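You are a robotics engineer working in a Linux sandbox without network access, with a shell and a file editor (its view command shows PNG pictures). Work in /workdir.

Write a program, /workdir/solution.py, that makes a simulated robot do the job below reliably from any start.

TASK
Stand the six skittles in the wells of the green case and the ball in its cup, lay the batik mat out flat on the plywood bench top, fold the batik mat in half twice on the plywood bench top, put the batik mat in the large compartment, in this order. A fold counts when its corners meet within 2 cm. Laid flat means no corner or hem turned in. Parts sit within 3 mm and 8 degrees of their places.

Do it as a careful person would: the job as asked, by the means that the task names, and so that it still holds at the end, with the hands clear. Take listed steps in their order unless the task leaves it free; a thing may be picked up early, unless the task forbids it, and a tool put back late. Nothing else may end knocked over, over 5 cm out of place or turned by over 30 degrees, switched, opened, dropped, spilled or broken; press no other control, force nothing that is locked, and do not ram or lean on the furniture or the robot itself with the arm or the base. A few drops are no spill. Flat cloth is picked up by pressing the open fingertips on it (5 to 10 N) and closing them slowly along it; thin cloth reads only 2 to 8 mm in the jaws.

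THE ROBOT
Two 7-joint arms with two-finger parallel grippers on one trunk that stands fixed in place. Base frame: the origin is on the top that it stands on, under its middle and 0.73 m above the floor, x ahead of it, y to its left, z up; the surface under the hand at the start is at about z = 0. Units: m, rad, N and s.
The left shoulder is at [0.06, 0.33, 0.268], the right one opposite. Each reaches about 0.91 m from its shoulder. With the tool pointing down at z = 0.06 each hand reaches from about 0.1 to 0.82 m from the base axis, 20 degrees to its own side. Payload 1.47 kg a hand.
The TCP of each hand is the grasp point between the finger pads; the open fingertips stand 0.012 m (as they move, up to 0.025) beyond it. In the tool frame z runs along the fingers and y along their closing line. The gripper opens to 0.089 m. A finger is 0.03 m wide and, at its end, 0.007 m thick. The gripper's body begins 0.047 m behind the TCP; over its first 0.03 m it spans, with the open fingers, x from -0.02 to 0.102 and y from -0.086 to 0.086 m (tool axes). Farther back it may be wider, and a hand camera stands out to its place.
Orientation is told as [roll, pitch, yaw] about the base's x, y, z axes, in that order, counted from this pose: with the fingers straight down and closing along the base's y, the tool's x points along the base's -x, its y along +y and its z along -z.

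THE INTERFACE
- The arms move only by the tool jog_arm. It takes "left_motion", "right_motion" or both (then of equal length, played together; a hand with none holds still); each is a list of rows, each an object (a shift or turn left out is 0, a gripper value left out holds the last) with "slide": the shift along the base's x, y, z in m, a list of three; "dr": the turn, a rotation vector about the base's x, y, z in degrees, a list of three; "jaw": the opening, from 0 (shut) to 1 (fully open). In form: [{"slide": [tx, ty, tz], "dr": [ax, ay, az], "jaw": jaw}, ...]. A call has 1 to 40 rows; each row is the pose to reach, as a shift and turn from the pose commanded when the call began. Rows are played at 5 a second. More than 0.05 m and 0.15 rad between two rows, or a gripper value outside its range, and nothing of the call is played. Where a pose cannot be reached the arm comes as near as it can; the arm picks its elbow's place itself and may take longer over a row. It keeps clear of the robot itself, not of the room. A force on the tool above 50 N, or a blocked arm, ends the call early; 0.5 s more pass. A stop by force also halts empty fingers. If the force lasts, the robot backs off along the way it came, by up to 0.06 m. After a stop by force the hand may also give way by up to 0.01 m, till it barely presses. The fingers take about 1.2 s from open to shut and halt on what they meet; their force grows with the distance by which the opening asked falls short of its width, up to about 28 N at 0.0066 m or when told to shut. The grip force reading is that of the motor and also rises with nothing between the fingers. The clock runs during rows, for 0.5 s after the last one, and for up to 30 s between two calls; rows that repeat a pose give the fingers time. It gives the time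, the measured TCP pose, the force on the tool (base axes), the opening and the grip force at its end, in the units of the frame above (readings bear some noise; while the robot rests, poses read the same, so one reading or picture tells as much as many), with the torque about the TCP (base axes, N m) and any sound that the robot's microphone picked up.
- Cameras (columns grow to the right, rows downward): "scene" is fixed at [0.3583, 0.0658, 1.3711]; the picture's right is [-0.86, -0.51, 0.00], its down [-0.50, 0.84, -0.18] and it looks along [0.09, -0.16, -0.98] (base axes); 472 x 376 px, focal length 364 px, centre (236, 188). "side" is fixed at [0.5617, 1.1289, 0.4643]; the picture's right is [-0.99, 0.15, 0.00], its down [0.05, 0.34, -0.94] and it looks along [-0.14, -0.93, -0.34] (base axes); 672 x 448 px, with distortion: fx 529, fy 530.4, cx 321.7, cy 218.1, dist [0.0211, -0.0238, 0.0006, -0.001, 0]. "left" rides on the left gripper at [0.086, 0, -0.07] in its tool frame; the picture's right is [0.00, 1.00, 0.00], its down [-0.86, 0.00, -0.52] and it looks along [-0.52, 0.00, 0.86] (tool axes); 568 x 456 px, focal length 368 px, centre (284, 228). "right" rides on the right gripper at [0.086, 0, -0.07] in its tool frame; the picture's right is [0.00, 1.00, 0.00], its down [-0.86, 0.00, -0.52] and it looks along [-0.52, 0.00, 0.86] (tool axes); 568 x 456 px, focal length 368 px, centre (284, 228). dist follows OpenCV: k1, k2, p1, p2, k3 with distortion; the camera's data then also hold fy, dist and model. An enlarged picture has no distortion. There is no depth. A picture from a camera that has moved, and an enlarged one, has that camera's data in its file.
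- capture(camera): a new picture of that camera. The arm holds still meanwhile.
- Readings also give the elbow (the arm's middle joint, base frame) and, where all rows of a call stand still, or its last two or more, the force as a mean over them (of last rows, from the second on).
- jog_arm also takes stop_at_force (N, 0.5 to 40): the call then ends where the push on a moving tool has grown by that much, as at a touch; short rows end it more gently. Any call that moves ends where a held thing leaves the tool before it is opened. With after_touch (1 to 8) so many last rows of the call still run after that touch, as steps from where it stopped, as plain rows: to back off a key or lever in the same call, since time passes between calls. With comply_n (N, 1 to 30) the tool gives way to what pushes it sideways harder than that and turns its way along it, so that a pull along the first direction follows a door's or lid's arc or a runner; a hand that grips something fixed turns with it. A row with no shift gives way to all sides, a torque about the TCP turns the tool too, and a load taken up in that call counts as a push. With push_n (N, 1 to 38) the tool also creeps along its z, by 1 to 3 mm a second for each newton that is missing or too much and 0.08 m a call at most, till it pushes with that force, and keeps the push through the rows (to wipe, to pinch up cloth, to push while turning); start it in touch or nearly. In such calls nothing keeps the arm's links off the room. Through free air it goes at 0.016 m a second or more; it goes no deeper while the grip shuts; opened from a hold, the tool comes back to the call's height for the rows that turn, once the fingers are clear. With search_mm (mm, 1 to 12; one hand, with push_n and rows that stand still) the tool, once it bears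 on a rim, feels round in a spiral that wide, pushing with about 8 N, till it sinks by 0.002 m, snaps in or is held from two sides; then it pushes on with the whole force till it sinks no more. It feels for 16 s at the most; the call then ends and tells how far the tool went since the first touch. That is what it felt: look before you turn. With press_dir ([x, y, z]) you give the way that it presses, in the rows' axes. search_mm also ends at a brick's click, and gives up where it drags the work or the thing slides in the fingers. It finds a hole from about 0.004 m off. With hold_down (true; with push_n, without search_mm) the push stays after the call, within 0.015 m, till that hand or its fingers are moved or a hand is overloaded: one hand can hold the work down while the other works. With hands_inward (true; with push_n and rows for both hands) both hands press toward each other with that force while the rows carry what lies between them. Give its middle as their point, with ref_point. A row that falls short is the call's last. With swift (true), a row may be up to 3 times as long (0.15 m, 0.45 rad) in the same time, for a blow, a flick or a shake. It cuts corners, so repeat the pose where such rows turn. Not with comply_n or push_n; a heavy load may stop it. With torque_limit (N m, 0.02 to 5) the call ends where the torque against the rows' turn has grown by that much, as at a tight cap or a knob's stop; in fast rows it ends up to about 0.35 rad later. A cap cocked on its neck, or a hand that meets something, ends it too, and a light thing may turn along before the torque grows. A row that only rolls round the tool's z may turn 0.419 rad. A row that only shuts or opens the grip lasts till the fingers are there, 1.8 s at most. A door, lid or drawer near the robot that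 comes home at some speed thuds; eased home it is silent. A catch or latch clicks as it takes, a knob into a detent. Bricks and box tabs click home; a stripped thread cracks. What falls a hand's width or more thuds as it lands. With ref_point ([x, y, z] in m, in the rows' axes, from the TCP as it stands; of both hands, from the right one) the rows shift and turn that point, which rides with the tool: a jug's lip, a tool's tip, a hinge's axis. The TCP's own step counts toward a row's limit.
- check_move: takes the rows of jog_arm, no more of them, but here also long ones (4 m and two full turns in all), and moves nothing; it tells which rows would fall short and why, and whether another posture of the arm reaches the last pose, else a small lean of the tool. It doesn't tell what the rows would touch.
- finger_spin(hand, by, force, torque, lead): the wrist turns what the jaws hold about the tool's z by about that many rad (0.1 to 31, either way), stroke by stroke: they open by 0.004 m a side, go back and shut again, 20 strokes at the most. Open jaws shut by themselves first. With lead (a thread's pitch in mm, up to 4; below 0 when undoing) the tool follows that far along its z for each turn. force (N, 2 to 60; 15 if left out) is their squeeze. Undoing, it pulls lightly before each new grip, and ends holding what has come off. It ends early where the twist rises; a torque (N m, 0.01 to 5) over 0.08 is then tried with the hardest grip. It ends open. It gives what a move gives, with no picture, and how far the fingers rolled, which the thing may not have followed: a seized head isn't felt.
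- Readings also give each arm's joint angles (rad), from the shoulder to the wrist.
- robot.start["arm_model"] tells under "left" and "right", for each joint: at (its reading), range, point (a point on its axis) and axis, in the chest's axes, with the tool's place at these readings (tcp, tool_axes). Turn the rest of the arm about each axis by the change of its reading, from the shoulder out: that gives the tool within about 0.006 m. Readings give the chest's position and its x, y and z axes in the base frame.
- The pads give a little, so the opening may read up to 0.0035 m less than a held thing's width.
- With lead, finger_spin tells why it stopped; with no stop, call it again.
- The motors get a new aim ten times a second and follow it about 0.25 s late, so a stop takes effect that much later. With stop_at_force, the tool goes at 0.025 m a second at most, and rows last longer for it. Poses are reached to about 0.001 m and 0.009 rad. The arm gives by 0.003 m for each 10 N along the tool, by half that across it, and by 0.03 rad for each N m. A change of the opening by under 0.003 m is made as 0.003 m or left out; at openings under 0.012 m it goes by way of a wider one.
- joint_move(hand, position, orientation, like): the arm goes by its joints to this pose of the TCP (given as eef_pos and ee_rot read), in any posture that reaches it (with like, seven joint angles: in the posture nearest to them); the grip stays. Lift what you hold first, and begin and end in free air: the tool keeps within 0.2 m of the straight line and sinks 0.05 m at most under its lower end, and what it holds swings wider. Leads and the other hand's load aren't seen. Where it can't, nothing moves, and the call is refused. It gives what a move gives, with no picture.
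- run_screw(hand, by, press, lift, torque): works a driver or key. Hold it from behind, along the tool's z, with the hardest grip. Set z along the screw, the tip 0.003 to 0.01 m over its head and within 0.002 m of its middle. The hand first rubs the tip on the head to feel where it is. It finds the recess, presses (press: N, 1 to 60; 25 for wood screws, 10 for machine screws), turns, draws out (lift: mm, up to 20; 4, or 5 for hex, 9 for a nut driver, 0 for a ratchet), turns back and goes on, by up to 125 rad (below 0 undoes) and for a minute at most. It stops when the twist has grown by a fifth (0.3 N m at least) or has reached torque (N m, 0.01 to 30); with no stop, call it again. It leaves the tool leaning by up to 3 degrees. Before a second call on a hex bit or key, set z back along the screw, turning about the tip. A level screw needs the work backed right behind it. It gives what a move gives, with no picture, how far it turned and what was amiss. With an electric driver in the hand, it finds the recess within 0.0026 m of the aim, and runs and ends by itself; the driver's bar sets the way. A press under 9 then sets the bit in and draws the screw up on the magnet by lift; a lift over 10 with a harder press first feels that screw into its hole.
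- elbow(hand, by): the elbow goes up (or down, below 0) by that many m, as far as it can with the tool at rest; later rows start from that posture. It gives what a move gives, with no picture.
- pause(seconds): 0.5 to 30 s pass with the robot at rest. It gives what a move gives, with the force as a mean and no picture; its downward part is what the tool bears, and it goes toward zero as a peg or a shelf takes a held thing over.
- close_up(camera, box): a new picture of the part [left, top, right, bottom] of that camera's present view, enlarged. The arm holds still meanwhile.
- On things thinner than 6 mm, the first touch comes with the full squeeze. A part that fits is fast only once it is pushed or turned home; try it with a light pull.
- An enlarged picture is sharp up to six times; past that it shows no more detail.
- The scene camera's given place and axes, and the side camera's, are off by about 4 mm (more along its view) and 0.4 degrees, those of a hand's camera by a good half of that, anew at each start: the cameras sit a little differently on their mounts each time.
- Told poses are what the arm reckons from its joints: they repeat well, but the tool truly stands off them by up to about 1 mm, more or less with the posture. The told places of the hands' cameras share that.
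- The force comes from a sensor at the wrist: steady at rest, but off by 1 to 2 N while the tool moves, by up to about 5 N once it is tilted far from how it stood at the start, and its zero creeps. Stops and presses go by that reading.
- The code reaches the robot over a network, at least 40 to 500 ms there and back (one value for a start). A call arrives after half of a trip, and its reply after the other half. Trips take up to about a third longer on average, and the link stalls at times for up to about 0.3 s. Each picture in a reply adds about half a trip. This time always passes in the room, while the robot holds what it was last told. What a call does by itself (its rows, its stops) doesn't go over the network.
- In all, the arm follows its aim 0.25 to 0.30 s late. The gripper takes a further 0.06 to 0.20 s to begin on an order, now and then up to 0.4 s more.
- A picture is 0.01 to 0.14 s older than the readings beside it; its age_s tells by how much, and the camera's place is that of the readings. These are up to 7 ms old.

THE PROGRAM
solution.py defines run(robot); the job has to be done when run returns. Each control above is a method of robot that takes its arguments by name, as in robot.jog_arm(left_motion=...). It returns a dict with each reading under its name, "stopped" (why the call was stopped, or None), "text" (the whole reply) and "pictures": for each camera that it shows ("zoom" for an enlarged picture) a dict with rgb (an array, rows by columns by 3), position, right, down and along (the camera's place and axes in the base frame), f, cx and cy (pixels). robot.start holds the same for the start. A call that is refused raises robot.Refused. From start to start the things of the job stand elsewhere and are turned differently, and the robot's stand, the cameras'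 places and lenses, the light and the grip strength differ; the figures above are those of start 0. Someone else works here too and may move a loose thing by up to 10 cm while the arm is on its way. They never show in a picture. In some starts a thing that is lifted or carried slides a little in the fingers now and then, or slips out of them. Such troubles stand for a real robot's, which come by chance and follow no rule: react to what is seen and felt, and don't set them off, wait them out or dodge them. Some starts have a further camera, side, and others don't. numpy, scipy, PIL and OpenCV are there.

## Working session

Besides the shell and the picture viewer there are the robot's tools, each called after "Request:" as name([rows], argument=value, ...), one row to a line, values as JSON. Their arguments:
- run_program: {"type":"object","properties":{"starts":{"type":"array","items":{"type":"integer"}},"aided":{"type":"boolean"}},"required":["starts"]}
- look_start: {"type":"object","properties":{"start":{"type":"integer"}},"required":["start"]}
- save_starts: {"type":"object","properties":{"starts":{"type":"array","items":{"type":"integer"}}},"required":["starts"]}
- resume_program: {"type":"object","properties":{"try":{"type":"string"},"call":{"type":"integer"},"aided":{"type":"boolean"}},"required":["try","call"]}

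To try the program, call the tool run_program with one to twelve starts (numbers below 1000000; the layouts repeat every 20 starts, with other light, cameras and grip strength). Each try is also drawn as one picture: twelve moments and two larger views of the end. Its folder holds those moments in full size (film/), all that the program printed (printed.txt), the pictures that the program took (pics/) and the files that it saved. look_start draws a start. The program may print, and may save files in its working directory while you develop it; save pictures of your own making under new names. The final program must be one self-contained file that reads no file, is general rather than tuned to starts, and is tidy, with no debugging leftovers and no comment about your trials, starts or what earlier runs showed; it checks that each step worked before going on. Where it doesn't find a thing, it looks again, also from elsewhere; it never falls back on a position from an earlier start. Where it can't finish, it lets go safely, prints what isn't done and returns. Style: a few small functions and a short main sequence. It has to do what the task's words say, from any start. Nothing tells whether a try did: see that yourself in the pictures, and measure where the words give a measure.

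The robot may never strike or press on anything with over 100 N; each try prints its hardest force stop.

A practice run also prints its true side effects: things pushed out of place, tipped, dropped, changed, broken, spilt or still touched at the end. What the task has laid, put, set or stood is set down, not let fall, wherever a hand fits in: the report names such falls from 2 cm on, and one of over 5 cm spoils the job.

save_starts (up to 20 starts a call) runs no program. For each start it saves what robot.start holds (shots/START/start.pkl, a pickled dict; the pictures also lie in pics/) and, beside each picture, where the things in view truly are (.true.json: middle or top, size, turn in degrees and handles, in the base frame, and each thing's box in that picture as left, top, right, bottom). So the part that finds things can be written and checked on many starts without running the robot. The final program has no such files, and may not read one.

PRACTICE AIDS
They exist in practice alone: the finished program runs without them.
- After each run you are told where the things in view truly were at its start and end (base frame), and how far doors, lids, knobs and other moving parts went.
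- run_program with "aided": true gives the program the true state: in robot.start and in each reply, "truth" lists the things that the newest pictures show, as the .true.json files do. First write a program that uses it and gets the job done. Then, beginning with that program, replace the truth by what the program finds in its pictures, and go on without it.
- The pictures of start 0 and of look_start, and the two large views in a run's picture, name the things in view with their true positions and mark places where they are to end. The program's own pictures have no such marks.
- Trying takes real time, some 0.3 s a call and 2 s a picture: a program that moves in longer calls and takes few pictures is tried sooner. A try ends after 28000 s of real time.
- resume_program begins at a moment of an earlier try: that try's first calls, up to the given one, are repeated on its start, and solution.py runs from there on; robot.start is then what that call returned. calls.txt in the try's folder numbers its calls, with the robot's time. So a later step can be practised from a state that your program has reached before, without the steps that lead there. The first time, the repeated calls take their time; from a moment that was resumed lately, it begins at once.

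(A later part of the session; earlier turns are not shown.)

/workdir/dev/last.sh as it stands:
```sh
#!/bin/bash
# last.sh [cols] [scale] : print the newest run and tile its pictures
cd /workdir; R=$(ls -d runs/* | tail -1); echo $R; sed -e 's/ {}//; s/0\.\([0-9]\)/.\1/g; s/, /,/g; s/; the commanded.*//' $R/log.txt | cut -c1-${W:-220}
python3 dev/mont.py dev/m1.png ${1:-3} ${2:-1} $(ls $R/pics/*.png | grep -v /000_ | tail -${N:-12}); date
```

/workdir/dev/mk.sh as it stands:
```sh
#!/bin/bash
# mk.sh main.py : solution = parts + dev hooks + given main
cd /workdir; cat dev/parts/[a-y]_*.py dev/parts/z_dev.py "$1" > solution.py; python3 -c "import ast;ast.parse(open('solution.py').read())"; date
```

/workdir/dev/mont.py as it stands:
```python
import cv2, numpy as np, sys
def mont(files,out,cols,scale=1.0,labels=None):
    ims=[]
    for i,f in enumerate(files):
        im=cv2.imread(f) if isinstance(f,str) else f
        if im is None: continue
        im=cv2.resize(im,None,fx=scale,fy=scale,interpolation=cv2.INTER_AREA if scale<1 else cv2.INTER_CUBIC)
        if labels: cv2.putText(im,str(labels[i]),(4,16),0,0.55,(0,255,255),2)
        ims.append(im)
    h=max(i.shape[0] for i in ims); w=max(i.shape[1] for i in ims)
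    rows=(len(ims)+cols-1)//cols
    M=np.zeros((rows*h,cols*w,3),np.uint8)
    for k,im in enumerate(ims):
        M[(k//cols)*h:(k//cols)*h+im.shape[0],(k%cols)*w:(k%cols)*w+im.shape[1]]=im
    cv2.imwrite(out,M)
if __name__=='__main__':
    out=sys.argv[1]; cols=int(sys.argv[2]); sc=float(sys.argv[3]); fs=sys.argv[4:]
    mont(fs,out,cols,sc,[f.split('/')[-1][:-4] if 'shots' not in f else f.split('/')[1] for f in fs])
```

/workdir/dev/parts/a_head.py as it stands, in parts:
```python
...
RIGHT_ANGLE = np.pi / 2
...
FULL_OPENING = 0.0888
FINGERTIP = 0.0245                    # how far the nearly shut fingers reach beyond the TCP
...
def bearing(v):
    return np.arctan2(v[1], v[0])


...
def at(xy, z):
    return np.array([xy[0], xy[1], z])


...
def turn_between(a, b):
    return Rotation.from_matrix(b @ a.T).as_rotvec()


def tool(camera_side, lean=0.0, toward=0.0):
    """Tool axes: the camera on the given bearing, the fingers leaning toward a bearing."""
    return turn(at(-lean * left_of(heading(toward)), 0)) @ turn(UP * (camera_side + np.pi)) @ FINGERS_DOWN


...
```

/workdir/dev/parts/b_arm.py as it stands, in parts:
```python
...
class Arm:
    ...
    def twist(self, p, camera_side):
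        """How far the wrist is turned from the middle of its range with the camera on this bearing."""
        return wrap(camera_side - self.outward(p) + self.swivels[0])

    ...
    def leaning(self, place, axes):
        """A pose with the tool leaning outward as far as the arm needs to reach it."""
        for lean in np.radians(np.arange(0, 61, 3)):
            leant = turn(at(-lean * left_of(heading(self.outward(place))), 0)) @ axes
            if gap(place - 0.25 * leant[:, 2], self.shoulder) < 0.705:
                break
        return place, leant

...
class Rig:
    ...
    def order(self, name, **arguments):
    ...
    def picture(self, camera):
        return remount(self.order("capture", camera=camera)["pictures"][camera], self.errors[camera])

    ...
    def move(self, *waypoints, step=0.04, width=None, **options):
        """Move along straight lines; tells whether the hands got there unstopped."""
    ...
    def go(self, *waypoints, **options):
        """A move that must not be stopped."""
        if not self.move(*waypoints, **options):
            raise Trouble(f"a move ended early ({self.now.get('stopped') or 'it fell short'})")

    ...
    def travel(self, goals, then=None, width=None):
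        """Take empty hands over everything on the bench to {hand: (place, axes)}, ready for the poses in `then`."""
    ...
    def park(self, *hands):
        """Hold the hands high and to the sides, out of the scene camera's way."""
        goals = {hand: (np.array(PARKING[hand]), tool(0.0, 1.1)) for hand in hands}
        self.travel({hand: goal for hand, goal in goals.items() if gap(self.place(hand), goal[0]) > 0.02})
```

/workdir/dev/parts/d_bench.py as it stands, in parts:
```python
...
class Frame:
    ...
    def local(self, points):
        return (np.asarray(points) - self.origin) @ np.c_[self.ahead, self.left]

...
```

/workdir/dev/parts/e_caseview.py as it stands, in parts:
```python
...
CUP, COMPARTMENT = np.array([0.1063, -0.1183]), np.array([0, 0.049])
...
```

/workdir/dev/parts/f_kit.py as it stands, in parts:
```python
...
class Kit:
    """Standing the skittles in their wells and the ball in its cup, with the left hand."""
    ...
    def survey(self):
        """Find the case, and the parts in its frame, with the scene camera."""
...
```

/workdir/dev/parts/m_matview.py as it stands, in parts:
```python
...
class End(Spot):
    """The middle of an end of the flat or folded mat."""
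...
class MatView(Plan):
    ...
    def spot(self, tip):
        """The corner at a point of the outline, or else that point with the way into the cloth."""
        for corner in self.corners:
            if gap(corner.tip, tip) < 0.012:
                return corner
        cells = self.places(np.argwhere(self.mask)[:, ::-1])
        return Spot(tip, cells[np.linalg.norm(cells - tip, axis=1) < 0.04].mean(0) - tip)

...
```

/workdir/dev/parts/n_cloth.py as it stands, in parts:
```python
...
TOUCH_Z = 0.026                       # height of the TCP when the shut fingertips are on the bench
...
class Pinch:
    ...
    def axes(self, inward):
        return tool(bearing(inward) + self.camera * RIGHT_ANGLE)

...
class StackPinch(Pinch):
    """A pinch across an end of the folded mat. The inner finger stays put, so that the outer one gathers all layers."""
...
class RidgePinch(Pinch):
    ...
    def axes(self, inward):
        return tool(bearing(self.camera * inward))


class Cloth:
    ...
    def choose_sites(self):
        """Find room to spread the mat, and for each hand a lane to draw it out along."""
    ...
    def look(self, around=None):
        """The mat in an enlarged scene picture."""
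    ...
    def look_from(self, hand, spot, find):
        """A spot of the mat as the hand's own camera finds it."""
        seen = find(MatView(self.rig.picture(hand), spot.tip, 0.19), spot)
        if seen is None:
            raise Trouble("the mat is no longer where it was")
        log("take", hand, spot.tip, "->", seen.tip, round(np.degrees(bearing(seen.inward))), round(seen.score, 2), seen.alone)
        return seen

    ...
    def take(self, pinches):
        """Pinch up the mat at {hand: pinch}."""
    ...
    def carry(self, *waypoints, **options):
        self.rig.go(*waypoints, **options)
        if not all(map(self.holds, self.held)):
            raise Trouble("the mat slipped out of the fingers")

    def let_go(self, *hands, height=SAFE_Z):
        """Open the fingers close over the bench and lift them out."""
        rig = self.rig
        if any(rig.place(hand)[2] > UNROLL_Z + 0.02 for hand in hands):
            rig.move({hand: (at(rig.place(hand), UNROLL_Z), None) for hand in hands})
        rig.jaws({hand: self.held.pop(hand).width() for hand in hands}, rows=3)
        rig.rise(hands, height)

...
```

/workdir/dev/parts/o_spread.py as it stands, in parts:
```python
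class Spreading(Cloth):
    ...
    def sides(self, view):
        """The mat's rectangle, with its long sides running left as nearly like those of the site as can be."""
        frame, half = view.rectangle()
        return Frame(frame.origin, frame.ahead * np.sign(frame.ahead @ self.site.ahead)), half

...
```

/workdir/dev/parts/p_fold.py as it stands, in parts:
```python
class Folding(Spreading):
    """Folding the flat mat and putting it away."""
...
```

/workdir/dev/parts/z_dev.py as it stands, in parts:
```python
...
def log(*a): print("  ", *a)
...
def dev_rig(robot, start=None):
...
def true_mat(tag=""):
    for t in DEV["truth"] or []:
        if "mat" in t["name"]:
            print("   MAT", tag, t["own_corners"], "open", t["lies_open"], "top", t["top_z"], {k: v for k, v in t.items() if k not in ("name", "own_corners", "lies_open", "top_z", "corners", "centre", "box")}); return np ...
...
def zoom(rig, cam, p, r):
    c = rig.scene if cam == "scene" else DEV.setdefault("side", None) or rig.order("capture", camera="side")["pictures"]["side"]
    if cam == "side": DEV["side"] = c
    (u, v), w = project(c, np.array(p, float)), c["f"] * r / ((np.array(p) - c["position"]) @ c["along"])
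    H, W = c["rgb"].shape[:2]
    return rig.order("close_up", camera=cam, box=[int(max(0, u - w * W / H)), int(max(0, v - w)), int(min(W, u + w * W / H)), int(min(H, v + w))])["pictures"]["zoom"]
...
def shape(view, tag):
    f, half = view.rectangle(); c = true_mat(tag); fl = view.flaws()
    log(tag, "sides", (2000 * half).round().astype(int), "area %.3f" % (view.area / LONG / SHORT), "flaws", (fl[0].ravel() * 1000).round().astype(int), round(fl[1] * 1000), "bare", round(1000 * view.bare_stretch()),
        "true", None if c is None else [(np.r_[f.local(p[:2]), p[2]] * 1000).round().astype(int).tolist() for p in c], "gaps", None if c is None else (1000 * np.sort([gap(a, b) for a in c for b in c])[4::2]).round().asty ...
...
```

View /workdir/dev/m1.png

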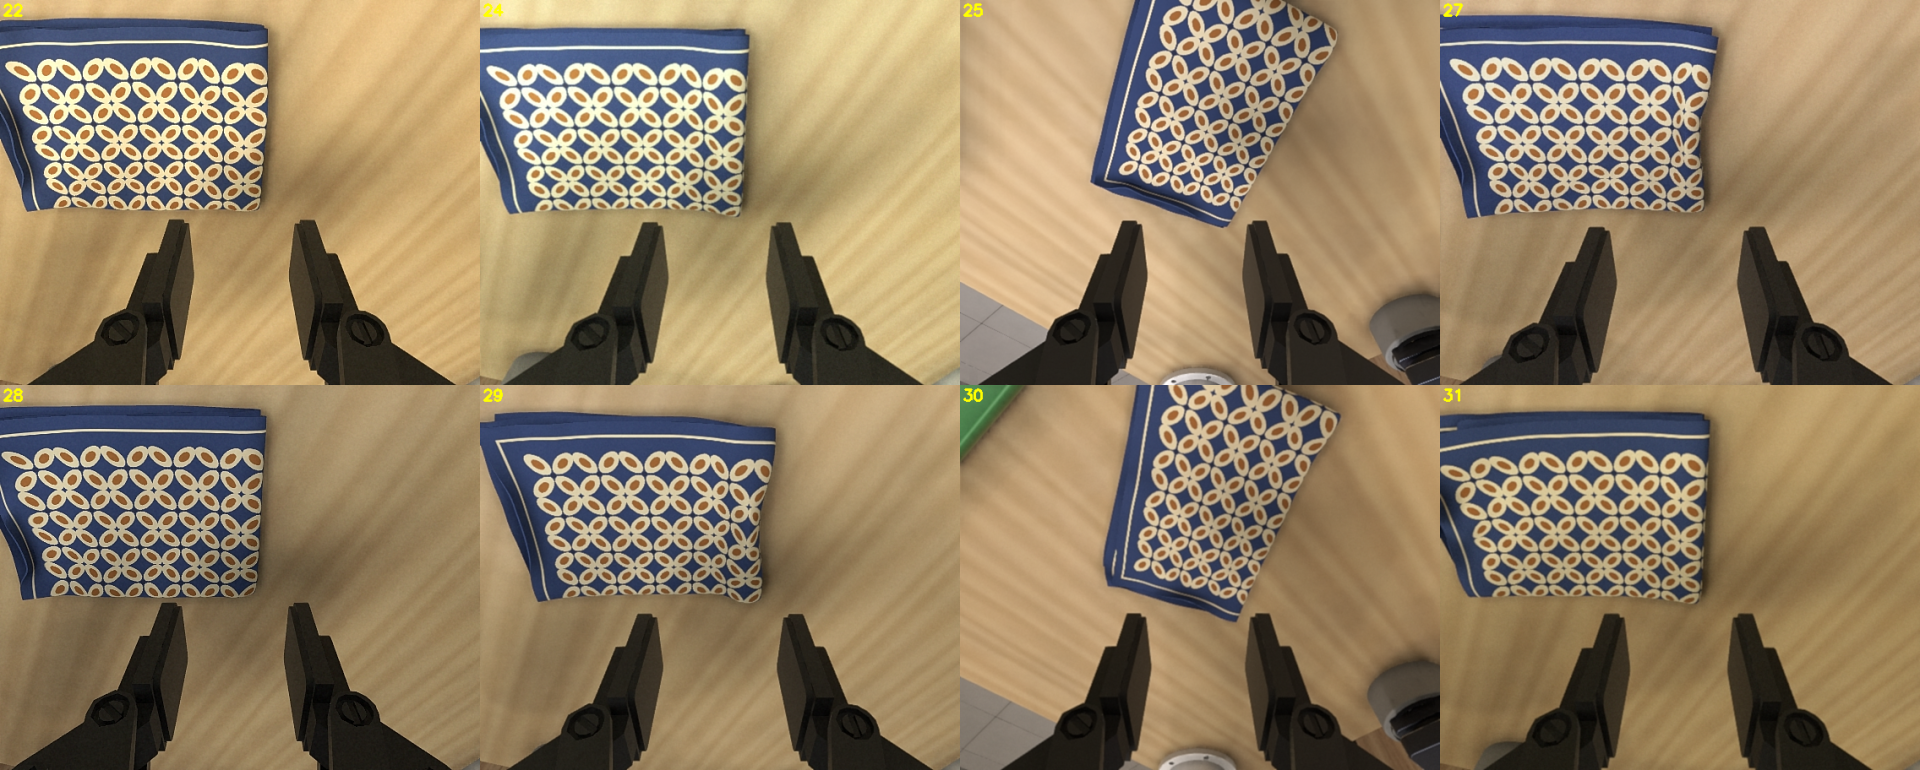

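```bash
cd /workdir; for s in 22 24 25 27 28 29 30 31; do echo $s $(grep -E "^   call" runs/027_start$s/log.txt | awk '{print $2}'); done; awk '/^   step1/{f=1} f' runs/027_start28/log.txt | sed -e 's/ {}//; s/0\.\([0-9]\)/.\1/g; s/, /,/g; s/; the commanded.*//' | cut -c1-200; tail -5 runs/027_start28/calls.txt | cut -c1-200; cat dev/main_x10.py
```

```text
22 132 185 264 282 299 324
24 135 189 240 258 275 300
25 135 204 254 272 301 319
27 135 215 264 282 299 331
28 135 175 229 254 302 320 344 369
29 135 213 231 248 280
30 135 217 235 252 270
31 135 189 240 289 338 387 405 422 447
   step1 sides [145 410] area .502 flaws [1 0 5 5] 6 bare 366 true [[68,-203,7],[67,208,4],[63,211,1],[63,-205,7]] gaps [  5   6 411 414 414 417]
   call 320
   MAT  [[.588,-.208,.007],[.417,.166,.004],[.412,.167,.001],[.585,-.212,.007]] open .51 top .013
#321 t577.6 joint R [ .523 -.229  .19 ] r[   0    0 -156] F[.6,-.2,-.2] o4.0 c.13 s.6
#322 t578.5 jog_a R [ .522 -.228  .17 ] r[  -1    0 -155] F[.7,-.3,-.3] o4.0 c.13 s.6
#323 pic {'camera': 'right'}
   take right [ .527 -.238] -> [ .521 -.241] 114 .0 False
#324 t58.8 jog_a R [ .517 -.231  .03 ] r[   0    0 -156] F[.5,-.5,-.2] o4.0 c.16 s.6
#325 t582.3 jog_a R [ .518 -.231  .025] r[   0    0 -155] F[-1.3,-.3,8.1] o4.4 c.16 s.6
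#326 t585.3 jog_a R [ .512 -.216  .026] r[   0    0 -156] F[-.7,-1.3,8.3] o4.0 c.15 s.6
#327 t586.2 jog_a R [ .509 -.215  .046] r[   0    0 -156] F[.8,-.1,-.7] o4.0 c.14 s.6
#328 t588.3 jog_a R [ .509 -.215  .046] r[   0    0 -156] F[.6,-.1,-.4] o38.8 c.14 s.6
#329 t589.8 jog_a R [ .51  -.216  .17 ] r[   1    0 -156] F[.6,-.4,-.1] o38.8 c.12 s.6
#330 pic {'camera': 'right'}
   take right [ .521 -.241] -> [ .521 -.24 ] 114 .0 False
#331 t592.0 jog_a R [ .516 -.228  .03 ] r[   0    0 -155] F[.5,-.4,.1] o42.8 c.16 s.6
#332 t593.5 jog_a R [ .517 -.228  .025] r[  -1    0 -155] F[-1.6,-.5,8.3] o43.6 c.16 s.6
#333 t596.2 jog_a R [ .51  -.211  .027] r[   0    0 -156] F[1.5,-1.7,5.3] o5.6 c.15 s.6
#334 t597.6 jog_a R [ .508 -.211  .046] r[   0    0 -156] F[.8,-.2,-.5] o4.8 c.15 s.6
#335 t60.7 jog_a R [.411 .002 .16 ] r[   0    0 -156] F[.3,-.2,-.1] o4.8 c.06 s.6
#336 pic {'camera': 'right'}
   take right [.352 .133] -> [.351 .13 ] -66 .0 False
#337 t603.2 jog_a R [.376 .078 .084] r[   0    0 -156] F[.8,-.3,.2] o4.8 c.03 s.7
#338 t604.4 elbow R [.376 .078 .083] r[   0    0 -156] F[.9,-.2,-.4] o4.8 c.07 s.5
#339 t605.3 jog_a R [.37  .089 .07 ] r[   0    0 -156] F[.5,-.5,-.8] o4.8 c.06 s.5
   MAT held [[.429,.098,.074],[.42,.161,.004],[.415,.162,.001],[.424,.082,.068]] open .26 top .074
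#340 t607.4 jog_a R [.37  .089 .07 ] r[   0    0 -156] F[.7,-.4,-.4] o42.8 c.06 s.5
#341 t608.7 jog_a R [.37  .089 .19 ] r[   0    0 -155] F[-.1,.0,.1] o42.8 c.10 s.4
#342 t611.6 joint R [ .5  -.35  .64] r[   0   63 -180] F[1.8,-.4,-1.0] o42.8 c.06 s.7
#343 pic {'camera': 'scene'}
#344 pic {'camera': 'scene','box': [233,116,441,281]}
    area .0304 whole True [([.421,.159],-118,np.float32(.31),True),([.287,.099],-22,np.float32(.03),True),([.504,-.024],153,np.float32(.0),True),([.376,-.078],68,np.float32(.0),True)]
   MAT  [[.408,.162,.012],[.42,.162,.003],[.415,.162,.001],[.408,.156,.012]] open .27 top .024
   MAT step2 [[.408,.162,.012],[.42,.162,.003],[.415,.162,.001],[.408,.156,.012]] open .27 top .024
   step2 sides [149 202] area .255 flaws [6 1 3 4] 5 bare 473 true [[63,106,12],[74,100,3],[70,103,1],[61,100,12]] gaps [ 5  6 13 14 15 16]
   call 344
   MAT  [[.408,.162,.012],[.42,.162,.003],[.415,.162,.001],[.408,.156,.012]] open .27 top .024
#345 t615.1 joint L [.398 .039 .2  ] r[  0   0 140] F[-.5,-.1,.2] o4.4 c.22 s-.0
#346 pic {'camera': 'left'}
#347 t617.9 joint L [.379 .48  .48 ] r[  0  63 180] F[-.3,-.3,1.0] o4.4 c.04 s.1
#348 t621.4 joint L [ .436 -.038  .19 ] r[   0    0 -154] F[-.8,.2,.4] o4.4 c.21 s.0
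#349 t622.3 jog_a L [ .436 -.037  .17 ] r[   0    0 -154] F[-.4,.0,.3] o4.4 c.21 s.0
#350 pic {'camera': 'left'}
   take left [ .443 -.051] -> [ .44  -.053] 116 .0 False
#351 t624.4 jog_a L [ .434 -.04   .03 ] r[   0    0 -153] F[-.4,.2,.8] o49.2 c.22 s.0
#352 t625.9 jog_a L [ .434 -.04   .026] r[   0    0 -153] F[-1.4,.9,6.3] o5.0 c.22 s.0
#353 t628.8 jog_a L [ .425 -.022  .028] r[   1    0 -153] F[.2,-1.3,7.5] o3.6 c.22 s.0
#354 t629.7 jog_a L [ .423 -.019  .045] r[   0    0 -153] F[-.3,-.1,.0] o3.6 c.22 s.0
#355 t631.8 jog_a L [ .423 -.019  .045] r[   0    0 -153] F[-.3,.1,.0] o48.8 c.22 s.0
#356 t633.3 jog_a L [ .423 -.019  .17 ] r[   0    0 -153] F[.0,.0,-.1] o48.8 c.21 s.0
#357 pic {'camera': 'left'}
   take left [ .44  -.053] -> [ .435 -.041] 116 .0 False
#358 t635.3 jog_a L [ .428 -.026  .029] r[   0    0 -153] F[-.5,.0,.4] o52.8 c.22 s.0
#359 t636.8 jog_a L [ .428 -.026  .025] r[   0    0 -153] F[-1.5,1.0,7.0] o53.2 c.22 s.0
#360 t639.7 jog_a L [ .419 -.007  .029] r[   1    0 -154] F[-.2,-1.3,7.6] o8.4 c.22 s.0
#361 t64.7 jog_a L [ .417 -.004  .044] r[   0    0 -154] F[-.5,.0,-.2] o7.2 c.22 s.0
#362 t643.0 jog_a L [.376 .084 .311] r[   0    0 -154] F[-.4,.0,-.5] o7.2 c.23 s-.0
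#363 t647.1 jog_a L [.805 .306 .196] r[-11  11 134] F[-.6,.0,-.2] o2.4 c.22 s-.1
   MAT hang [[.859,.378,.001],[.733,.336,.007],[.826,.33,.001],[.832,.284,.017]] open .13 top .199
#364 t65.1 jog_a L [.661 .164 .055] r[  0   0 135] F[-.2,.1,.2] o2.4 c.25 s-.1
   MAT down [[.813,.333,.001],[.715,.315,.005],[.799,.289,.025],[.793,.249,.021]] open .21 top .061
#365 t652.2 jog_a L [.66  .164 .055] r[  0   0 135] F[-.4,.0,.3] o52.4 c.25 s-.1
#366 t653.7 jog_a L [.66  .164 .189] r[  0   0 135] F[-.4,.3,-.5] o52.4 c.29 s-.1
#367 t656.4 joint L [.38 .48 .48] r[  0  63 180] F[-1.1,.2,.8] o52.4 c.04 s.0
#368 pic {'camera': 'scene'}
#369 pic {'camera': 'scene','box': [170,181,414,376]}
    area .0267 whole True [([.816,.328],-145,np.float32(.29),True),([.804,.227],137,np.float32(.09),True),([.748,.347],-74,np.float32(.0),True),([.692,.104],93,np.float32(.0),True)]
   MAT  [[.814,.332,.001],[.715,.315,.005],[.8,.289,.025],[.794,.25,.022]] open .22 top .051
   MAT step3 [[.814,.332,.001],[.715,.315,.005],[.8,.289,.025],[.794,.25,.022]] open .22 top .051
   step3 sides [120 234] area .224 flaws [14  1 26 30] 24 bare 355 true [[-30,-136,1],[43,-66,5],[-42,-92,25],[-59,-57,22]] gaps [ 40  51  87  91 101 104]
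   call 369
   MAT  [[.814,.332,.001],[.715,.315,.005],[.8,.289,.025],[.794,.25,.022]] open .22 top .051
#370 t661.0 joint L [.72  .234 .201] r[  0   0 172] F[-.4,-.2,.3] o52.4 c.24 s-.0
#371 pic {'camera': 'left'}
#372 t664.2 joint L [.38  .481 .48 ] r[  0  63 180] F[-.6,.2,1.1] o52.4 c.04 s.1
368 656.5 s capture
369 657.2 s close_up
370 661.0 s joint_move
371 661.2 s capture
372 664.2 s joint_move
def ideal(c, k):
    a, b, d = c[(k + 1) % 4], c[(k + 3) % 4], c[(k + 2) % 4]
    return np.round(1000 * np.array([gap(c[k, :2], a[:2]), gap(c[k, :2], b[:2]), gap(c[k, :2], d[:2]), c[k, 2]]))
def work(robot):
    rig = dev_rig(robot); DEV["start"] = 11; mat = Folding(rig)
    mat.look(mat.site.origin); c0 = true_mat()
    for k, kind in ((0, "A"), (1, "B"), (2, "C"), (3, "D")):
        c = true_mat(); tip = c[k, :2]; inward = unit(unit(c[(k + 1) % 4, :2] - tip) + unit(c[(k + 3) % 4, :2] - tip))
        hand = "left" if mat.site.local(tip)[1] > 0 else "right"
        place, across, w = {"A": (0.0125, inward, 0.043), "B": (0.03, inward, 0.036), "C": (0.026, left_of(inward), 0.04), "D": (0.02, left_of(inward), 0.044)}[kind]
        place = tip + place * inward
        ax = min((tool(bearing(across) + s * RIGHT_ANGLE) for s in (1, -1)), key=lambda a: abs(rig.arms[hand].twist(place, bearing(a[:, 0]))))
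        P = lambda z, d=0: {hand: (at(place + d * inward, z), ax)}
        def shot():
            rig.move(P(0.1)); pic = rig.picture(hand); u, v = project(pic, at(tip + 0.015 * inward, 0)).astype(int); rig.order("close_up", camera=hand, box=[int(u - 110), int(v - 88), int(u + 110), int(v + 88)])
            return ideal(true_mat(), k)
        rig.travel(P(0.1), {hand: [P(0.02)[hand]]}, w); before = shot()
        rig.go(P(0.05), P(0.028), step=0.025); rig.jaws({hand: w}, rest=2, push_n=7)
        for _ in range(3):
            if rig.jaws({hand: 0}, rows=int(1 + w / 0.006), rest=2, push_n=7): break
        rig.move(P(0.16, 0.06), step=0.02); o = rig.opening(hand); rig.order("pause", seconds=15)
        rig.move(P(0.045, -0.012), step=0.02); rig.jaws({hand: 0.04}); after = shot()
        tip = true_mat()[k, :2]; ax2 = ax; place = tip + 0.018 * inward
        rig.move(P(0.04), width=0.0); rig.move(P(0.03)); rig.jaws({hand: 0}, rest=15, push_n=12); rig.move(P(0.05)); rig.jaws({hand: 0.04}); ironed = shot()
        print("RES", kind, o, before, after, ironed)
        rig.rise([hand], SAFE_Z)
        if k % 2 == 0: rig.park(hand)
    return "".join(l for l in open("log.txt") if "RES" in l)
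```

```bash
cd /workdir; for s in 22 24 25 27 28 29 30 31; do echo $s $(ls runs/027_start$s/pics/000_*.png); done
cat > dev/main_x11.py <<'E'
def peek(rig, p, r=0.13):
    try: zoom(rig, "side", p, r)
    except Exception as e: log("no side", e)
def work(robot):
    rig = dev_rig(robot); kit = Kit(rig); kit.survey(); case = kit.case
    self = mat = Folding(rig); mat.choose_sites(); view = mat.look(); shape(view, "before")
    arm, (frame, (short, long)) = self.rig.arms["left"], self.sides(view)
    peek(rig, at(frame(0, long), 0.02))
    pinch = StackPinch(End(frame(0, long), -frame.left, short), 1, 0.036)
    self.take({"left": pinch})
    peek(rig, at(frame(0, long), 0.04)); rig.picture("left"); true_mat("pinched")
    middle = case(*COMPARTMENT)
    drawn = case.ahead * np.sign(case.ahead @ (arm.shoulder[:2] - middle))
    pinch.camera = min((1, -1), key=lambda c: abs(arm.twist(middle, bearing(-drawn) + c * RIGHT_ANGLE)))
    drop = 2 * long - pinch.depth
    def short_of(distance, z):
        return {"left": arm.leaning(at(middle + (drop - long - 0.003 - distance) * drawn, z), pinch.axes(-drawn))}
    self.carry(*({"left": (at(frame(0, -0.02), z), None)} for z in (0.19, 0.31)))
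    peek(rig, at(frame(0, -0.02), 0.22), 0.16); true_mat("up")
    self.carry(short_of(drop + 0.045, 0.31), short_of(drop + 0.045, drop + 0.038))
    peek(rig, at(middle, 0.1), 0.2); true_mat("hang")
    self.carry(short_of(drop - 0.01, drop + 0.015), short_of(0.015, 0.065), short_of(0, 0.055), step=0.025)
    peek(rig, at(middle, 0.02), 0.16); true_mat("down")
    self.let_go("left"); rig.park("left"); peek(rig, at(middle, 0.02), 0.16)
    view = mat.look(middle); shape(view, "packed")
    log("in case", case.local(view.outline).min(0) - COMPARTMENT, case.local(view.outline).max(0) - COMPARTMENT)
E
dev/mk.sh dev/main_x11.py
```

```text
22 runs/027_start22/pics/000_left.png runs/027_start22/pics/000_right.png runs/027_start22/pics/000_scene.png runs/027_start22/pics/000_side.png
24 runs/027_start24/pics/000_left.png runs/027_start24/pics/000_right.png runs/027_start24/pics/000_scene.png runs/027_start24/pics/000_side.png
25 runs/027_start25/pics/000_left.png runs/027_start25/pics/000_right.png runs/027_start25/pics/000_scene.png runs/027_start25/pics/000_side.png
27 runs/027_start27/pics/000_left.png runs/027_start27/pics/000_right.png runs/027_start27/pics/000_scene.png runs/027_start27/pics/000_side.png
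28 runs/027_start28/pics/000_left.png runs/027_start28/pics/000_right.png runs/027_start28/pics/000_scene.png runs/027_start28/pics/000_side.png
29 runs/027_start29/pics/000_left.png runs/027_start29/pics/000_right.png runs/027_start29/pics/000_scene.png runs/027_start29/pics/000_side.png
30 runs/027_start30/pics/000_left.png runs/027_start30/pics/000_right.png runs/027_start30/pics/000_scene.png runs/027_start30/pics/000_side.png
31 runs/027_start31/pics/000_left.png runs/027_start31/pics/000_right.png runs/027_start31/pics/000_scene.png runs/027_start31/pics/000_side.png
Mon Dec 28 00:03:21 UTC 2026
```

Request:
resume_program(try="027_start30", call=252, aided=true)

```text
start 30: the program ran to its end; ended at 491 s after 37 calls; force stops 0; side effects: none; picture: runs/028_start30/film.png
truly, at the start (base frame, m): green game case middle [0.667, 0.127, 0.012], turned 172.0 degrees; red ball middle [0.556, 0.092, 0.02], turned 172.0 degrees; wooden skittle middle [0.755, 0.11, 0.041], turned 172.0 degrees; wooden skittle middle [0.687, 0.114, 0.041], turned 172.0 degrees; wooden skittle middle [0.621, 0.128, 0.041], turned 172.0 degrees; wooden skittle middle [0.738, 0.021, 0.041], turned 172.0 degrees; wooden skittle middle [0.672, 0.036, 0.041], turned 172.0 degrees; wooden skittle middle [0.604, 0.04, 0.041], turned 172.0 degrees; batik mat middle [0.438, 0.165, 0.021], its own corners [[0.494, 0.091, 0.001], [0.332, 0.145, 0.001], [0.384, 0.111, 0.019], [0.538, 0.197, 0.001]], 22% lying open; plywood bench top top [0.546, -0.058, 0.0], turned -180.0 degrees; large compartment top [0.66, 0.079, 0.004], turned 172.0 degrees
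truly, at the end (base frame, m): green game case middle [0.667, 0.127, 0.012], turned 172.0 degrees; red ball middle [0.577, 0.258, 0.024], turned -177.0 degrees; wooden skittle middle [0.787, 0.234, 0.041], turned 172.0 degrees; wooden skittle middle [0.748, 0.197, 0.041], turned 172.0 degrees; wooden skittle middle [0.678, 0.206, 0.041], turned 172.0 degrees; wooden skittle middle [0.609, 0.216, 0.041], turned 172.0 degrees; wooden skittle middle [0.649, 0.253, 0.041], turned 172.0 degrees; wooden skittle middle [0.718, 0.243, 0.041], turned 172.0 degrees; batik mat middle [0.679, 0.082, 0.013], its own corners [[0.548, 0.021, 0.005], [0.76, 0.138, 0.04], [0.603, -0.001, 0.011], [0.572, 0.016, 0.008]], 25% lying open; plywood bench top top [0.546, -0.058, 0.0], turned -180.0 degrees; large compartment top [0.66, 0.079, 0.004], turned 172.0 degrees
None
```

```bash
cd /workdir; N=9 dev/last.sh 3 0.9
```

```text
runs/028_start30
#1 pic {'camera': 'scene'}
#2 pic {'camera': 'scene','box': [68,166,220,287]}
   skittle [-.105 -.122] .8
   skittle [-.071 -.081] .94
   skittle [-.037 -.123] .96
   skittle [-.002 -.081] .99
   skittle [ .033 -.123] .97
   skittle [ .067 -.081] 1.0
   survey [.67  .119] 172.11437700875697 .86145043 [[-.105,-.1222],[-.0713,-.0809],[-.0366,-.1228],[-.0019,-.0808],[.0334,-.1227],[.0674,-.0808]] [ .105 -.118]
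   CASE [.667,.127,.012] 172.0
#3 pic {'camera': 'scene'}
   site [ .39 -.11] 25.0 margin .005182598584524897
   site [ .38 -.01] 5.0 margin .05155603960156441
   site [ .36 -.06] .0 margin .04800000414252281
#4 pic {'camera': 'scene'}
#5 pic {'camera': 'scene','box': [122,190,321,348]}
    area .0294 whole True [([.39,.119],-116,np.float32(.2),True),([.476,-.054],162,np.float32(.05),True),([.259,.066],-17,np.float32(.01),True),([.347,-.114],68,np.float32(.0),True)]
   MAT  [[.373,.126,.016],[.381,.126,.001],[.389,.123,.001],[.374,.132,.011]] open .26 top .021
   MAT before [[.373,.126,.016],[.381,.126,.001],[.389,.123,.001],[.374,.132,.011]] open .26 top .021
   before sides [143 204] area .247 flaws [1 1 1 9] 7 bare 313 true [[57,105,16],[64,102,1],[70,96,1],[60,110,11]] gaps [ 8  9 14 17 20 22]
#6 pic {'camera': 'side'}
#7 pic {'camera': 'side','box': [301,196,463,305]}
#8 t451.2 joint L [.33  .086 .19 ] r[   0    0 -154] F[-.1,-.1,-.2] o39.6 c.24 s-.0
#9 t452.1 jog_a L [.329 .085 .17 ] r[   0    0 -154] F[.3,.0,.3] o39.6 c.23 s-.0
#10 pic {'camera': 'left'}
   take left [.323 .098] -> [.315 .104] -64 .0 False
#11 t454.3 jog_a L [.321 .092 .03 ] r[   0    0 -154] F[.0,.2,-.4] o44.8 c.21 s.0
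#12 t455.9 jog_a L [.322 .091 .026] r[   1    0 -154] F[-.8,-.8,5.9] o45.5 c.21 s.0
#13 t458.6 jog_a L [.33  .075 .028] r[   0    0 -154] F[-.9,1.8,6.8] o3.6 c.21 s.0
#14 t459.6 jog_a L [.329 .075 .048] r[   0    0 -154] F[.2,.3,-.4] o3.6 c.21 s.0
#15 t461.8 jog_a L [.329 .075 .047] r[   0    0 -154] F[.0,-.1,-.5] o45.5 c.21 s.0
#16 t463.3 jog_a L [.33  .075 .17 ] r[   0    0 -154] F[.2,.1,-.4] o45.5 c.23 s-.0
#17 pic {'camera': 'left'}
   take left [.315 .104] -> [.316 .104] -64 .0 False
#18 t465.6 jog_a L [.323 .089 .03 ] r[   0    0 -154] F[.2,.2,-.6] o49.7 c.21 s.0
#19 t467.1 jog_a L [.324 .087 .025] r[   1    0 -154] F[-.8,-1.0,5.8] o5.4 c.22 s.0
#20 t47.1 jog_a L [.334 .069 .028] r[   0    0 -154] F[-.2,1.9,6.7] o6.5 c.21 s.0
#21 t471.7 jog_a L [.333 .069 .047] r[   0    0 -154] F[.1,-.2,-.4] o4.3 c.21 s.0
#22 pic {'camera': 'side','box': [301,189,464,298]}
#23 pic {'camera': 'left'}
   MAT pinched [[.384,.1,.06],[.384,.126,.002],[.389,.125,.007],[.372,.118,.032]] open .23 top .06
#24 t474.7 jog_a L [ .376 -.011  .31 ] r[   0    0 -154] F[.2,.1,-.2] o4.3 c.21 s-.0
#25 pic {'camera': 'side','box': [246,92,448,226]}
   MAT up [[.416,-.04,.306],[.281,-.013,.148],[.386,.055,.222],[.434,-.008,.276]] open .11 top .321
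#26 t479.9 jog_a L [.812 .05  .202] r[-29   6  81] F[.0,.2,-.7] o3.6 c.20 s.2
#27 pic {'camera': 'side','box': [99,145,373,328]}
   MAT hang [[.773,.039,.181],[.824,.143,.038],[.874,-.012,.13],[.784,.011,.167]] open .12 top .214
#28 t483.5 jog_a L [.605 .079 .055] r[ 0  0 82] F[.2,-.1,-.5] o3.6 c.27 s.2
#29 pic {'camera': 'side','box': [132,197,345,339]}
   MAT down [[.569,.039,.045],[.76,.139,.042],[.626,.007,.039],[.585,.017,.034]] open .21 top .068
#30 t485.9 jog_a L [.606 .079 .055] r[ 0  0 82] F[.0,.4,-.3] o49.7 c.27 s.2
#31 t487.5 jog_a L [.605 .079 .189] r[ 0  0 82] F[-.2,-.2,-.5] o49.7 c.30 s.2
#32 t49.2 joint L [.38 .48 .48] r[  0  63 180] F[-.2,-.2,-.4] o49.7 c.04 s.1
#33 pic {'camera': 'side','box': [132,197,345,339]}
#34 pic {'camera': 'scene','box': [63,146,247,293]}
    area .0308 whole True [([.554,.016],40,np.float32(.83),True),([.557,.13],-23,np.float32(.09),True),([.798,.012],133,np.float32(.01),True),([.763,.15],-110,np.float32(.0),True)]
   MAT  [[.548,.021,.005],[.76,.138,.04],[.603,-.001,.011],[.572,.016,.008]] open .25 top .041
   MAT packed [[.548,.021,.005],[.76,.138,.04],[.603,-.001,.011],[.572,.016,.008]] open .25 top .041
   packed sides [133 231] area .259 flaws [ 4 27  8  9] 19 bare 98 true [[-29,128,5],[59,-98,40],[-58,76,11],[-37,104,8]] gaps [ 25  35  60 212 226 245]
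   in case [-.141 -.092] [.114 .085]
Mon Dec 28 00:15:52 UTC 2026
```

View /workdir/dev/m1.png

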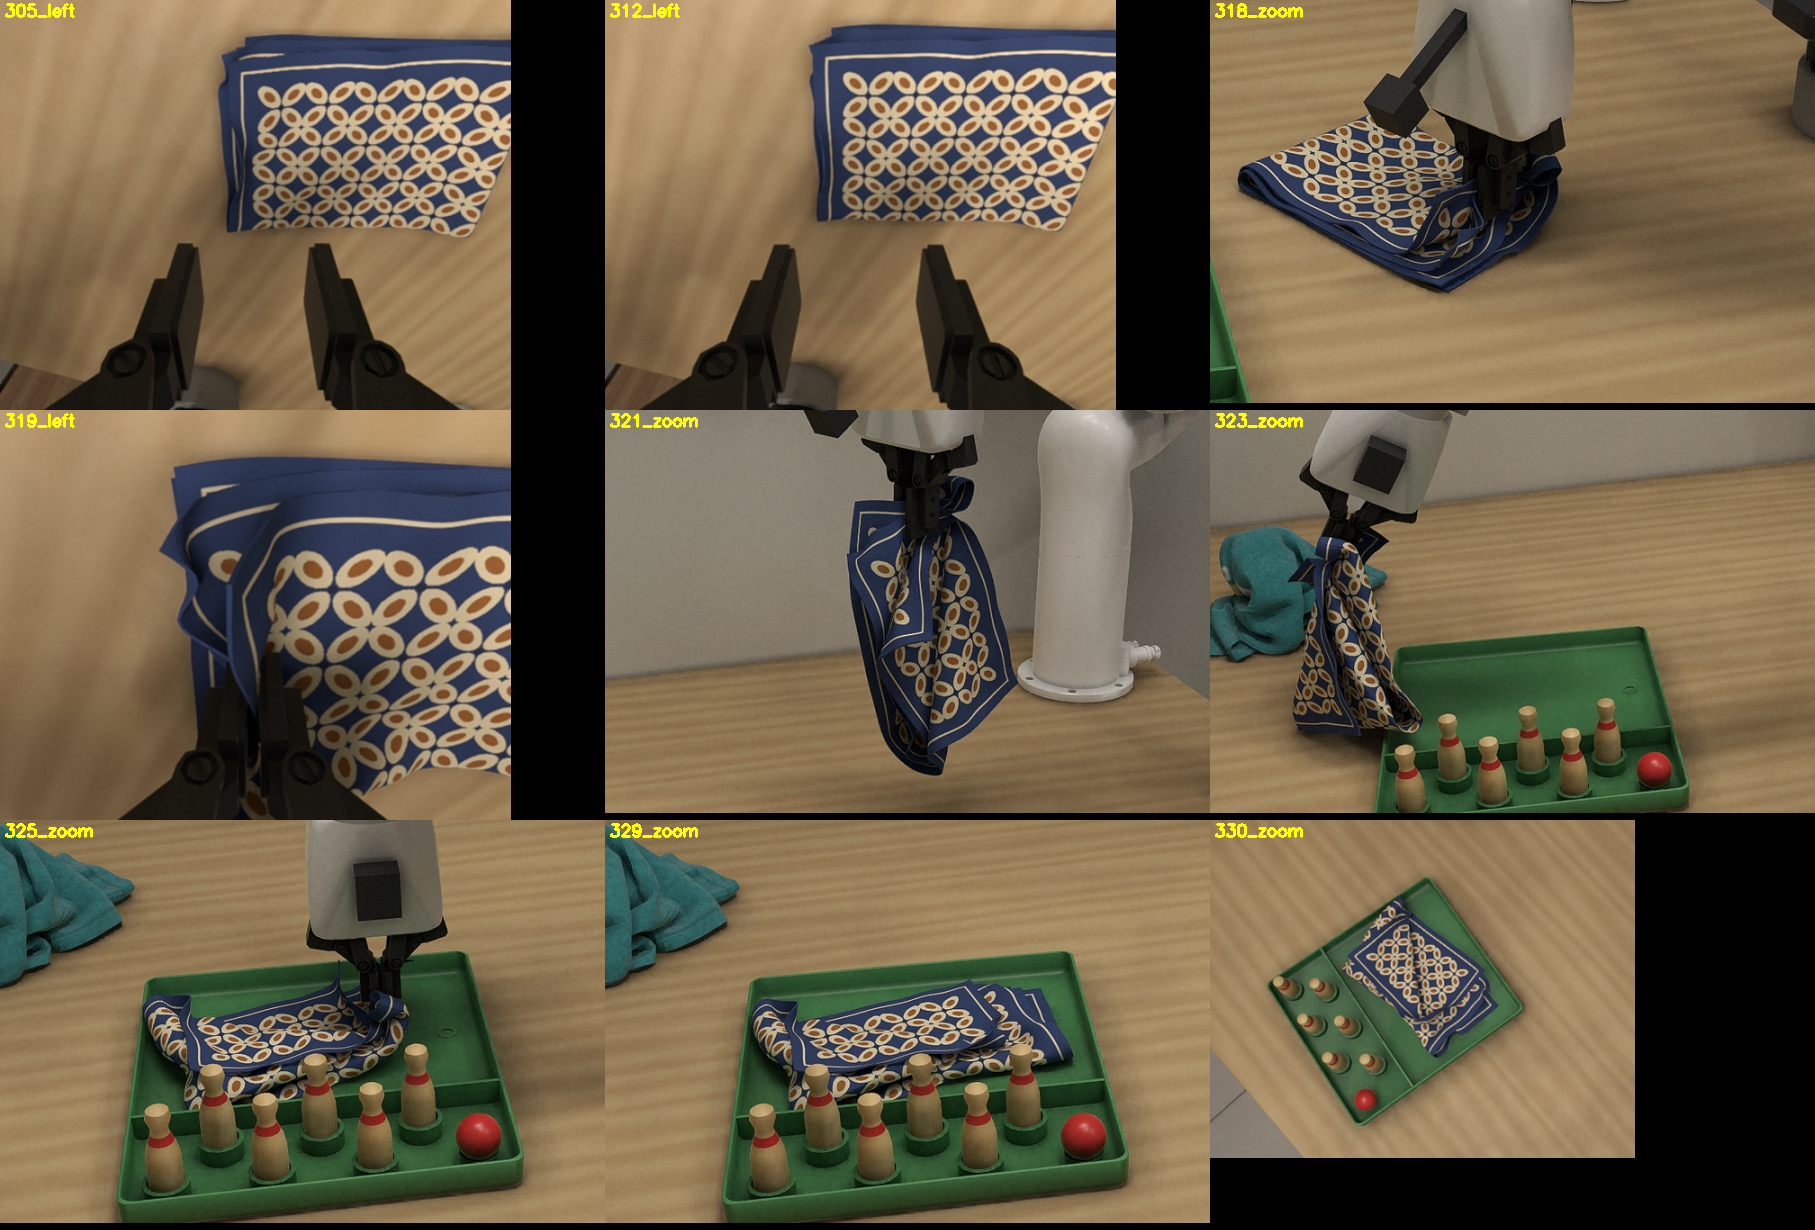

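```bash
cd /workdir; cat > dev/xlib.py <<'E'
def peek(rig, p, r=0.13):
    try: zoom(rig, "side", p, r)
    except Exception as e: log("no side", e)
def play(rig, hand, poses, widths, **options):
    place, axes = rig.pose(hand)
    rows = [{"slide": (p - place).tolist(), "dr": np.degrees(turn_between(axes, rot)).tolist(), "jaw": float(np.clip(w / FULL_OPENING, 0, 1))} for (p, rot), w in zip(poses, widths)]
    r = rig.order("jog_arm", **{hand + "_motion": rows}, **options)
    log("moment", np.round(np.array(r[hand + "_moment"]) @ rig.pose(hand)[1], 3))
    return not r["stopped"]
def gather(mat, hand, pinch, h, force=7, margin=0.009):
    rig = mat.rig; inward = pinch.spot.inward
    rig.travel({hand: pinch.pose(0.17)}, {hand: [pinch.pose(z) for z in (0.1, 0.02, 0.1, 0.17)]}, 0.04)
    pinch.spot = mat.look_from(hand, pinch.spot, pinch.find); inward = pinch.spot.inward
    inner = pinch.spot.tip + pinch.depth * inward
    def pose(w, z):
        w = max(w, 0.008); lean = np.arcsin(h / (w + 0.007)); axes = tool(bearing(inward) + pinch.camera * RIGHT_ANGLE, lean, bearing(inward))
        return at(inner - (w / 2 + FINGERTIP * np.sin(lean)) * inward, z), axes
    w0 = pinch.depth + margin
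    rig.go({hand: pose(w0, 0.055)}, {hand: pose(w0, TOUCH_Z + 0.005)}, step=0.03, width=w0)
    play(rig, hand, [rig.pose(hand)] * 5, [w0] * 5, push_n=force)
    z = rig.place(hand)[2]; ws = list(np.linspace(w0, 0, 11)[1:]) + [0, 0]
    play(rig, hand, [pose(w, z) for w in ws], ws, push_n=force)
    mat.held[hand] = pinch
    rig.move({hand: (at(rig.place(hand), 0.045), pinch.axes(inward))}, width=0.0)
E
cat > dev/x.py <<'E'
def work(robot):
    rig = dev_rig(robot); kit = Kit(rig); kit.survey(); case = kit.case
    self = mat = Folding(rig); mat.choose_sites(); view = mat.look(); shape(view, "before")
    arm, (frame, (short, long)) = self.rig.arms["left"], self.sides(view)
    pinch = StackPinch(End(frame(0, -long), frame.left, short), -1, 0.036)
    gather(mat, "left", pinch, 0.004)
    peek(rig, at(frame(0, -long), 0.04)); rig.picture("left"); true_mat("pinched")
    middle = case(*COMPARTMENT)
    drawn = case.ahead * np.sign(case.ahead @ (arm.shoulder[:2] - middle))
    pinch.camera = min((1, -1), key=lambda c: abs(arm.twist(middle, bearing(-drawn) + c * RIGHT_ANGLE)))
    drop = 2 * long - pinch.depth
    def short_of(distance, z):
        return {"left": arm.leaning(at(middle + (drop - long - 0.003 - distance) * drawn, z), pinch.axes(-drawn))}
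    self.carry({"left": (at(frame(0, -0.05), 0.12), None)}); peek(rig, at(frame(0, 0), 0.05), 0.16); true_mat("half")
    self.carry(*({"left": (at(frame(0, 0.05), z), None)} for z in (0.19, 0.26)))
    peek(rig, at(frame(0, 0.05), 0.16), 0.16); true_mat("up")
    self.carry(short_of(drop + 0.045, 0.28), short_of(drop + 0.045, drop + 0.038))
    peek(rig, at(middle, 0.1), 0.2); true_mat("hang")
    self.carry(short_of(drop - 0.01, drop + 0.015), short_of(0.015, 0.065), short_of(0, 0.055), step=0.025)
    peek(rig, at(middle, 0.02), 0.16); true_mat("down")
    self.let_go("left"); rig.park("left"); peek(rig, at(middle, 0.02), 0.16)
    view = mat.look(middle); shape(view, "packed")
    log("in case", case.local(view.outline).min(0) - COMPARTMENT, case.local(view.outline).max(0) - COMPARTMENT)
E
cat dev/xlib.py dev/x.py > dev/main_x12.py; dev/mk.sh dev/main_x12.py
```

```text
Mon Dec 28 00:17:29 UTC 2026
```

Request:
resume_program(try="027_start30", call=252, aided=true)

```text
start 30: the program ran to its end; ended at 481 s after 31 calls; force stops 0; side effects: none; picture: runs/029_start30/film.png
truly, at the start (base frame, m): green game case middle [0.667, 0.127, 0.012], turned 172.0 degrees; red ball middle [0.556, 0.092, 0.02], turned 172.0 degrees; wooden skittle middle [0.755, 0.11, 0.041], turned 172.0 degrees; wooden skittle middle [0.687, 0.114, 0.041], turned 172.0 degrees; wooden skittle middle [0.621, 0.128, 0.041], turned 172.0 degrees; wooden skittle middle [0.738, 0.021, 0.041], turned 172.0 degrees; wooden skittle middle [0.672, 0.036, 0.041], turned 172.0 degrees; wooden skittle middle [0.604, 0.04, 0.041], turned 172.0 degrees; batik mat middle [0.438, 0.165, 0.021], its own corners [[0.494, 0.091, 0.001], [0.332, 0.145, 0.001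], [0.384, 0.111, 0.019], [0.538, 0.197, 0.001]], 22% lying open; plywood bench top top [0.546, -0.058, 0.0], turned -180.0 degrees; large compartment top [0.66, 0.079, 0.004], turned 172.0 degrees
truly, at the end (base frame, m): green game case middle [0.667, 0.127, 0.012], turned 172.0 degrees; red ball middle [0.577, 0.258, 0.024], turned -177.0 degrees; wooden skittle middle [0.787, 0.234, 0.041], turned 172.0 degrees; wooden skittle middle [0.748, 0.197, 0.041], turned 172.0 degrees; wooden skittle middle [0.678, 0.206, 0.041], turned 172.0 degrees; wooden skittle middle [0.609, 0.216, 0.041], turned 172.0 degrees; wooden skittle middle [0.649, 0.253, 0.041], turned 172.0 degrees; wooden skittle middle [0.718, 0.243, 0.041], turned 172.0 degrees; batik mat middle [0.715, 0.074, 0.019], its own corners [[0.768, 0.015, 0.025], [0.778, -0.004, 0.01], [0.716, 0.074, 0.005], [0.808, 0.111, 0.001]], 25% lying open; plywood bench top top [0.546, -0.058, 0.0], turned -180.0 degrees; large compartment top [0.66, 0.079, 0.004], turned 172.0 degrees
None
```

```bash
cd /workdir; N=9 dev/last.sh 3 0.8 | sed -n '/before sides/,$p'
```

```text
   before sides [143 204] area .247 flaws [1 0 1 9] 7 bare 316 true [[57,105,16],[64,102,1],[70,96,1],[60,110,11]] gaps [ 8  9 14 17 20 22]
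#6 t45.6 joint L [ .406 -.074  .19 ] r[   0    0 -154] F[-.2,-.1,.1] o39.6 c.20 s.0
#7 t451.6 jog_a L [ .406 -.073  .17 ] r[   0    0 -154] F[.3,-.2,-.3] o39.6 c.20 s.0
#8 pic {'camera': 'left'}
   take left [ .412 -.085] -> [ .404 -.082] 116 .0 False
#9 t453.8 jog_a L [ .399 -.072  .03 ] r[  -4    0 -154] F[.4,.3,-.1] o44.8 c.20 s.0
#10 t455.5 jog_a L [ .4   -.072  .024] r[  -4    0 -154] F[-1.5,.4,7.1] o45.5 c.20 s.0
   moment [.014 .018 .009]
#11 t458.7 jog_a L [ .395 -.062  .026] r[ -15    0 -154] F[.7,-3.7,6.7] o11.5 c.20 s.0
   moment [-.086 -.051  .013]
#12 t46.0 jog_a L [ .393 -.058  .04 ] r[  -1    0 -154] F[.2,.3,-.7] o11.5 c.20 s.0
#13 pic {'camera': 'side'}
#14 pic {'camera': 'side','box': [249,167,397,266]}
#15 pic {'camera': 'left'}
   MAT pinched [[.374,.13,.016],[.379,.132,.001],[.388,.129,.001],[.371,.138,.013]] open .25 top .034
#16 t462.4 jog_a L [ .389 -.039  .119] r[  -1    0 -154] F[.1,.3,-.8] o11.5 c.20 s.0
#17 pic {'camera': 'side','box': [255,162,447,289]}
   MAT half [[.388,.11,.016],[.391,.113,.001],[.399,.11,.001],[.383,.118,.012]] open .2 top .112
#18 t464.9 jog_a L [.346 .052 .26 ] r[  -1    0 -154] F[.0,-.3,-.7] o11.5 c.23 s-.0
#19 pic {'camera': 'side','box': [266,122,471,259]}
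   MAT up [[.375,.1,.06],[.397,.084,.041],[.322,.035,.001],[.312,.078,.001]] open .11 top .253
#20 t47.0 jog_a L [.813 .05  .206] r[-29   6  80] F[-.3,.0,-1.2] o1.4 c.21 s.1
#21 pic {'camera': 'side','box': [99,145,373,328]}
   MAT hang [[.857,.016,.006],[.828,-.009,.001],[.714,.074,.005],[.872,.092,.012]] open .18 top .2
#22 t473.7 jog_a L [.602 .08  .054] r[ 0  0 82] F[.4,.0,-.3] o1.4 c.27 s.1
#23 pic {'camera': 'side','box': [132,197,345,339]}
   MAT down [[.768,.015,.025],[.778,-.004,.01],[.716,.074,.005],[.808,.111,.001]] open .23 top .048
#24 t476.1 jog_a L [.602 .08  .054] r[ 0  0 82] F[.3,.1,-.1] o45.2 c.27 s.1
#25 t477.6 jog_a L [.6  .08 .19] r[ 0  0 82] F[-.1,-.1,-.5] o45.2 c.29 s.1
#26 t48.3 joint L [.38 .48 .48] r[   0   63 -180] F[-.3,.1,-.1] o45.2 c.04 s.1
#27 pic {'camera': 'side','box': [132,197,345,339]}
#28 pic {'camera': 'scene','box': [63,146,247,293]}
    area .0282 whole True [([.778,-.011],114,np.float32(.79),True),([.579,.01],30,np.float32(.07),True),([.827,.146],-136,np.float32(.04),True)]
   MAT  [[.768,.015,.025],[.778,-.004,.01],[.716,.074,.005],[.808,.111,.001]] open .25 top .047
   MAT packed [[.768,.015,.025],[.778,-.004,.01],[.716,.074,.005],[.808,.111,.001]] open .25 top .047
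   packed sides [155 227] area .237 flaws [28  1  1 56] 47 bare 436 true [[-53,-65,25],[-71,-77,10],[1,-8,5],[47,-96,1]] gaps [ 26  81  99 100 107 119]
   in case [-.163 -.102] [.077 .075]
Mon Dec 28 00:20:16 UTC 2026
```

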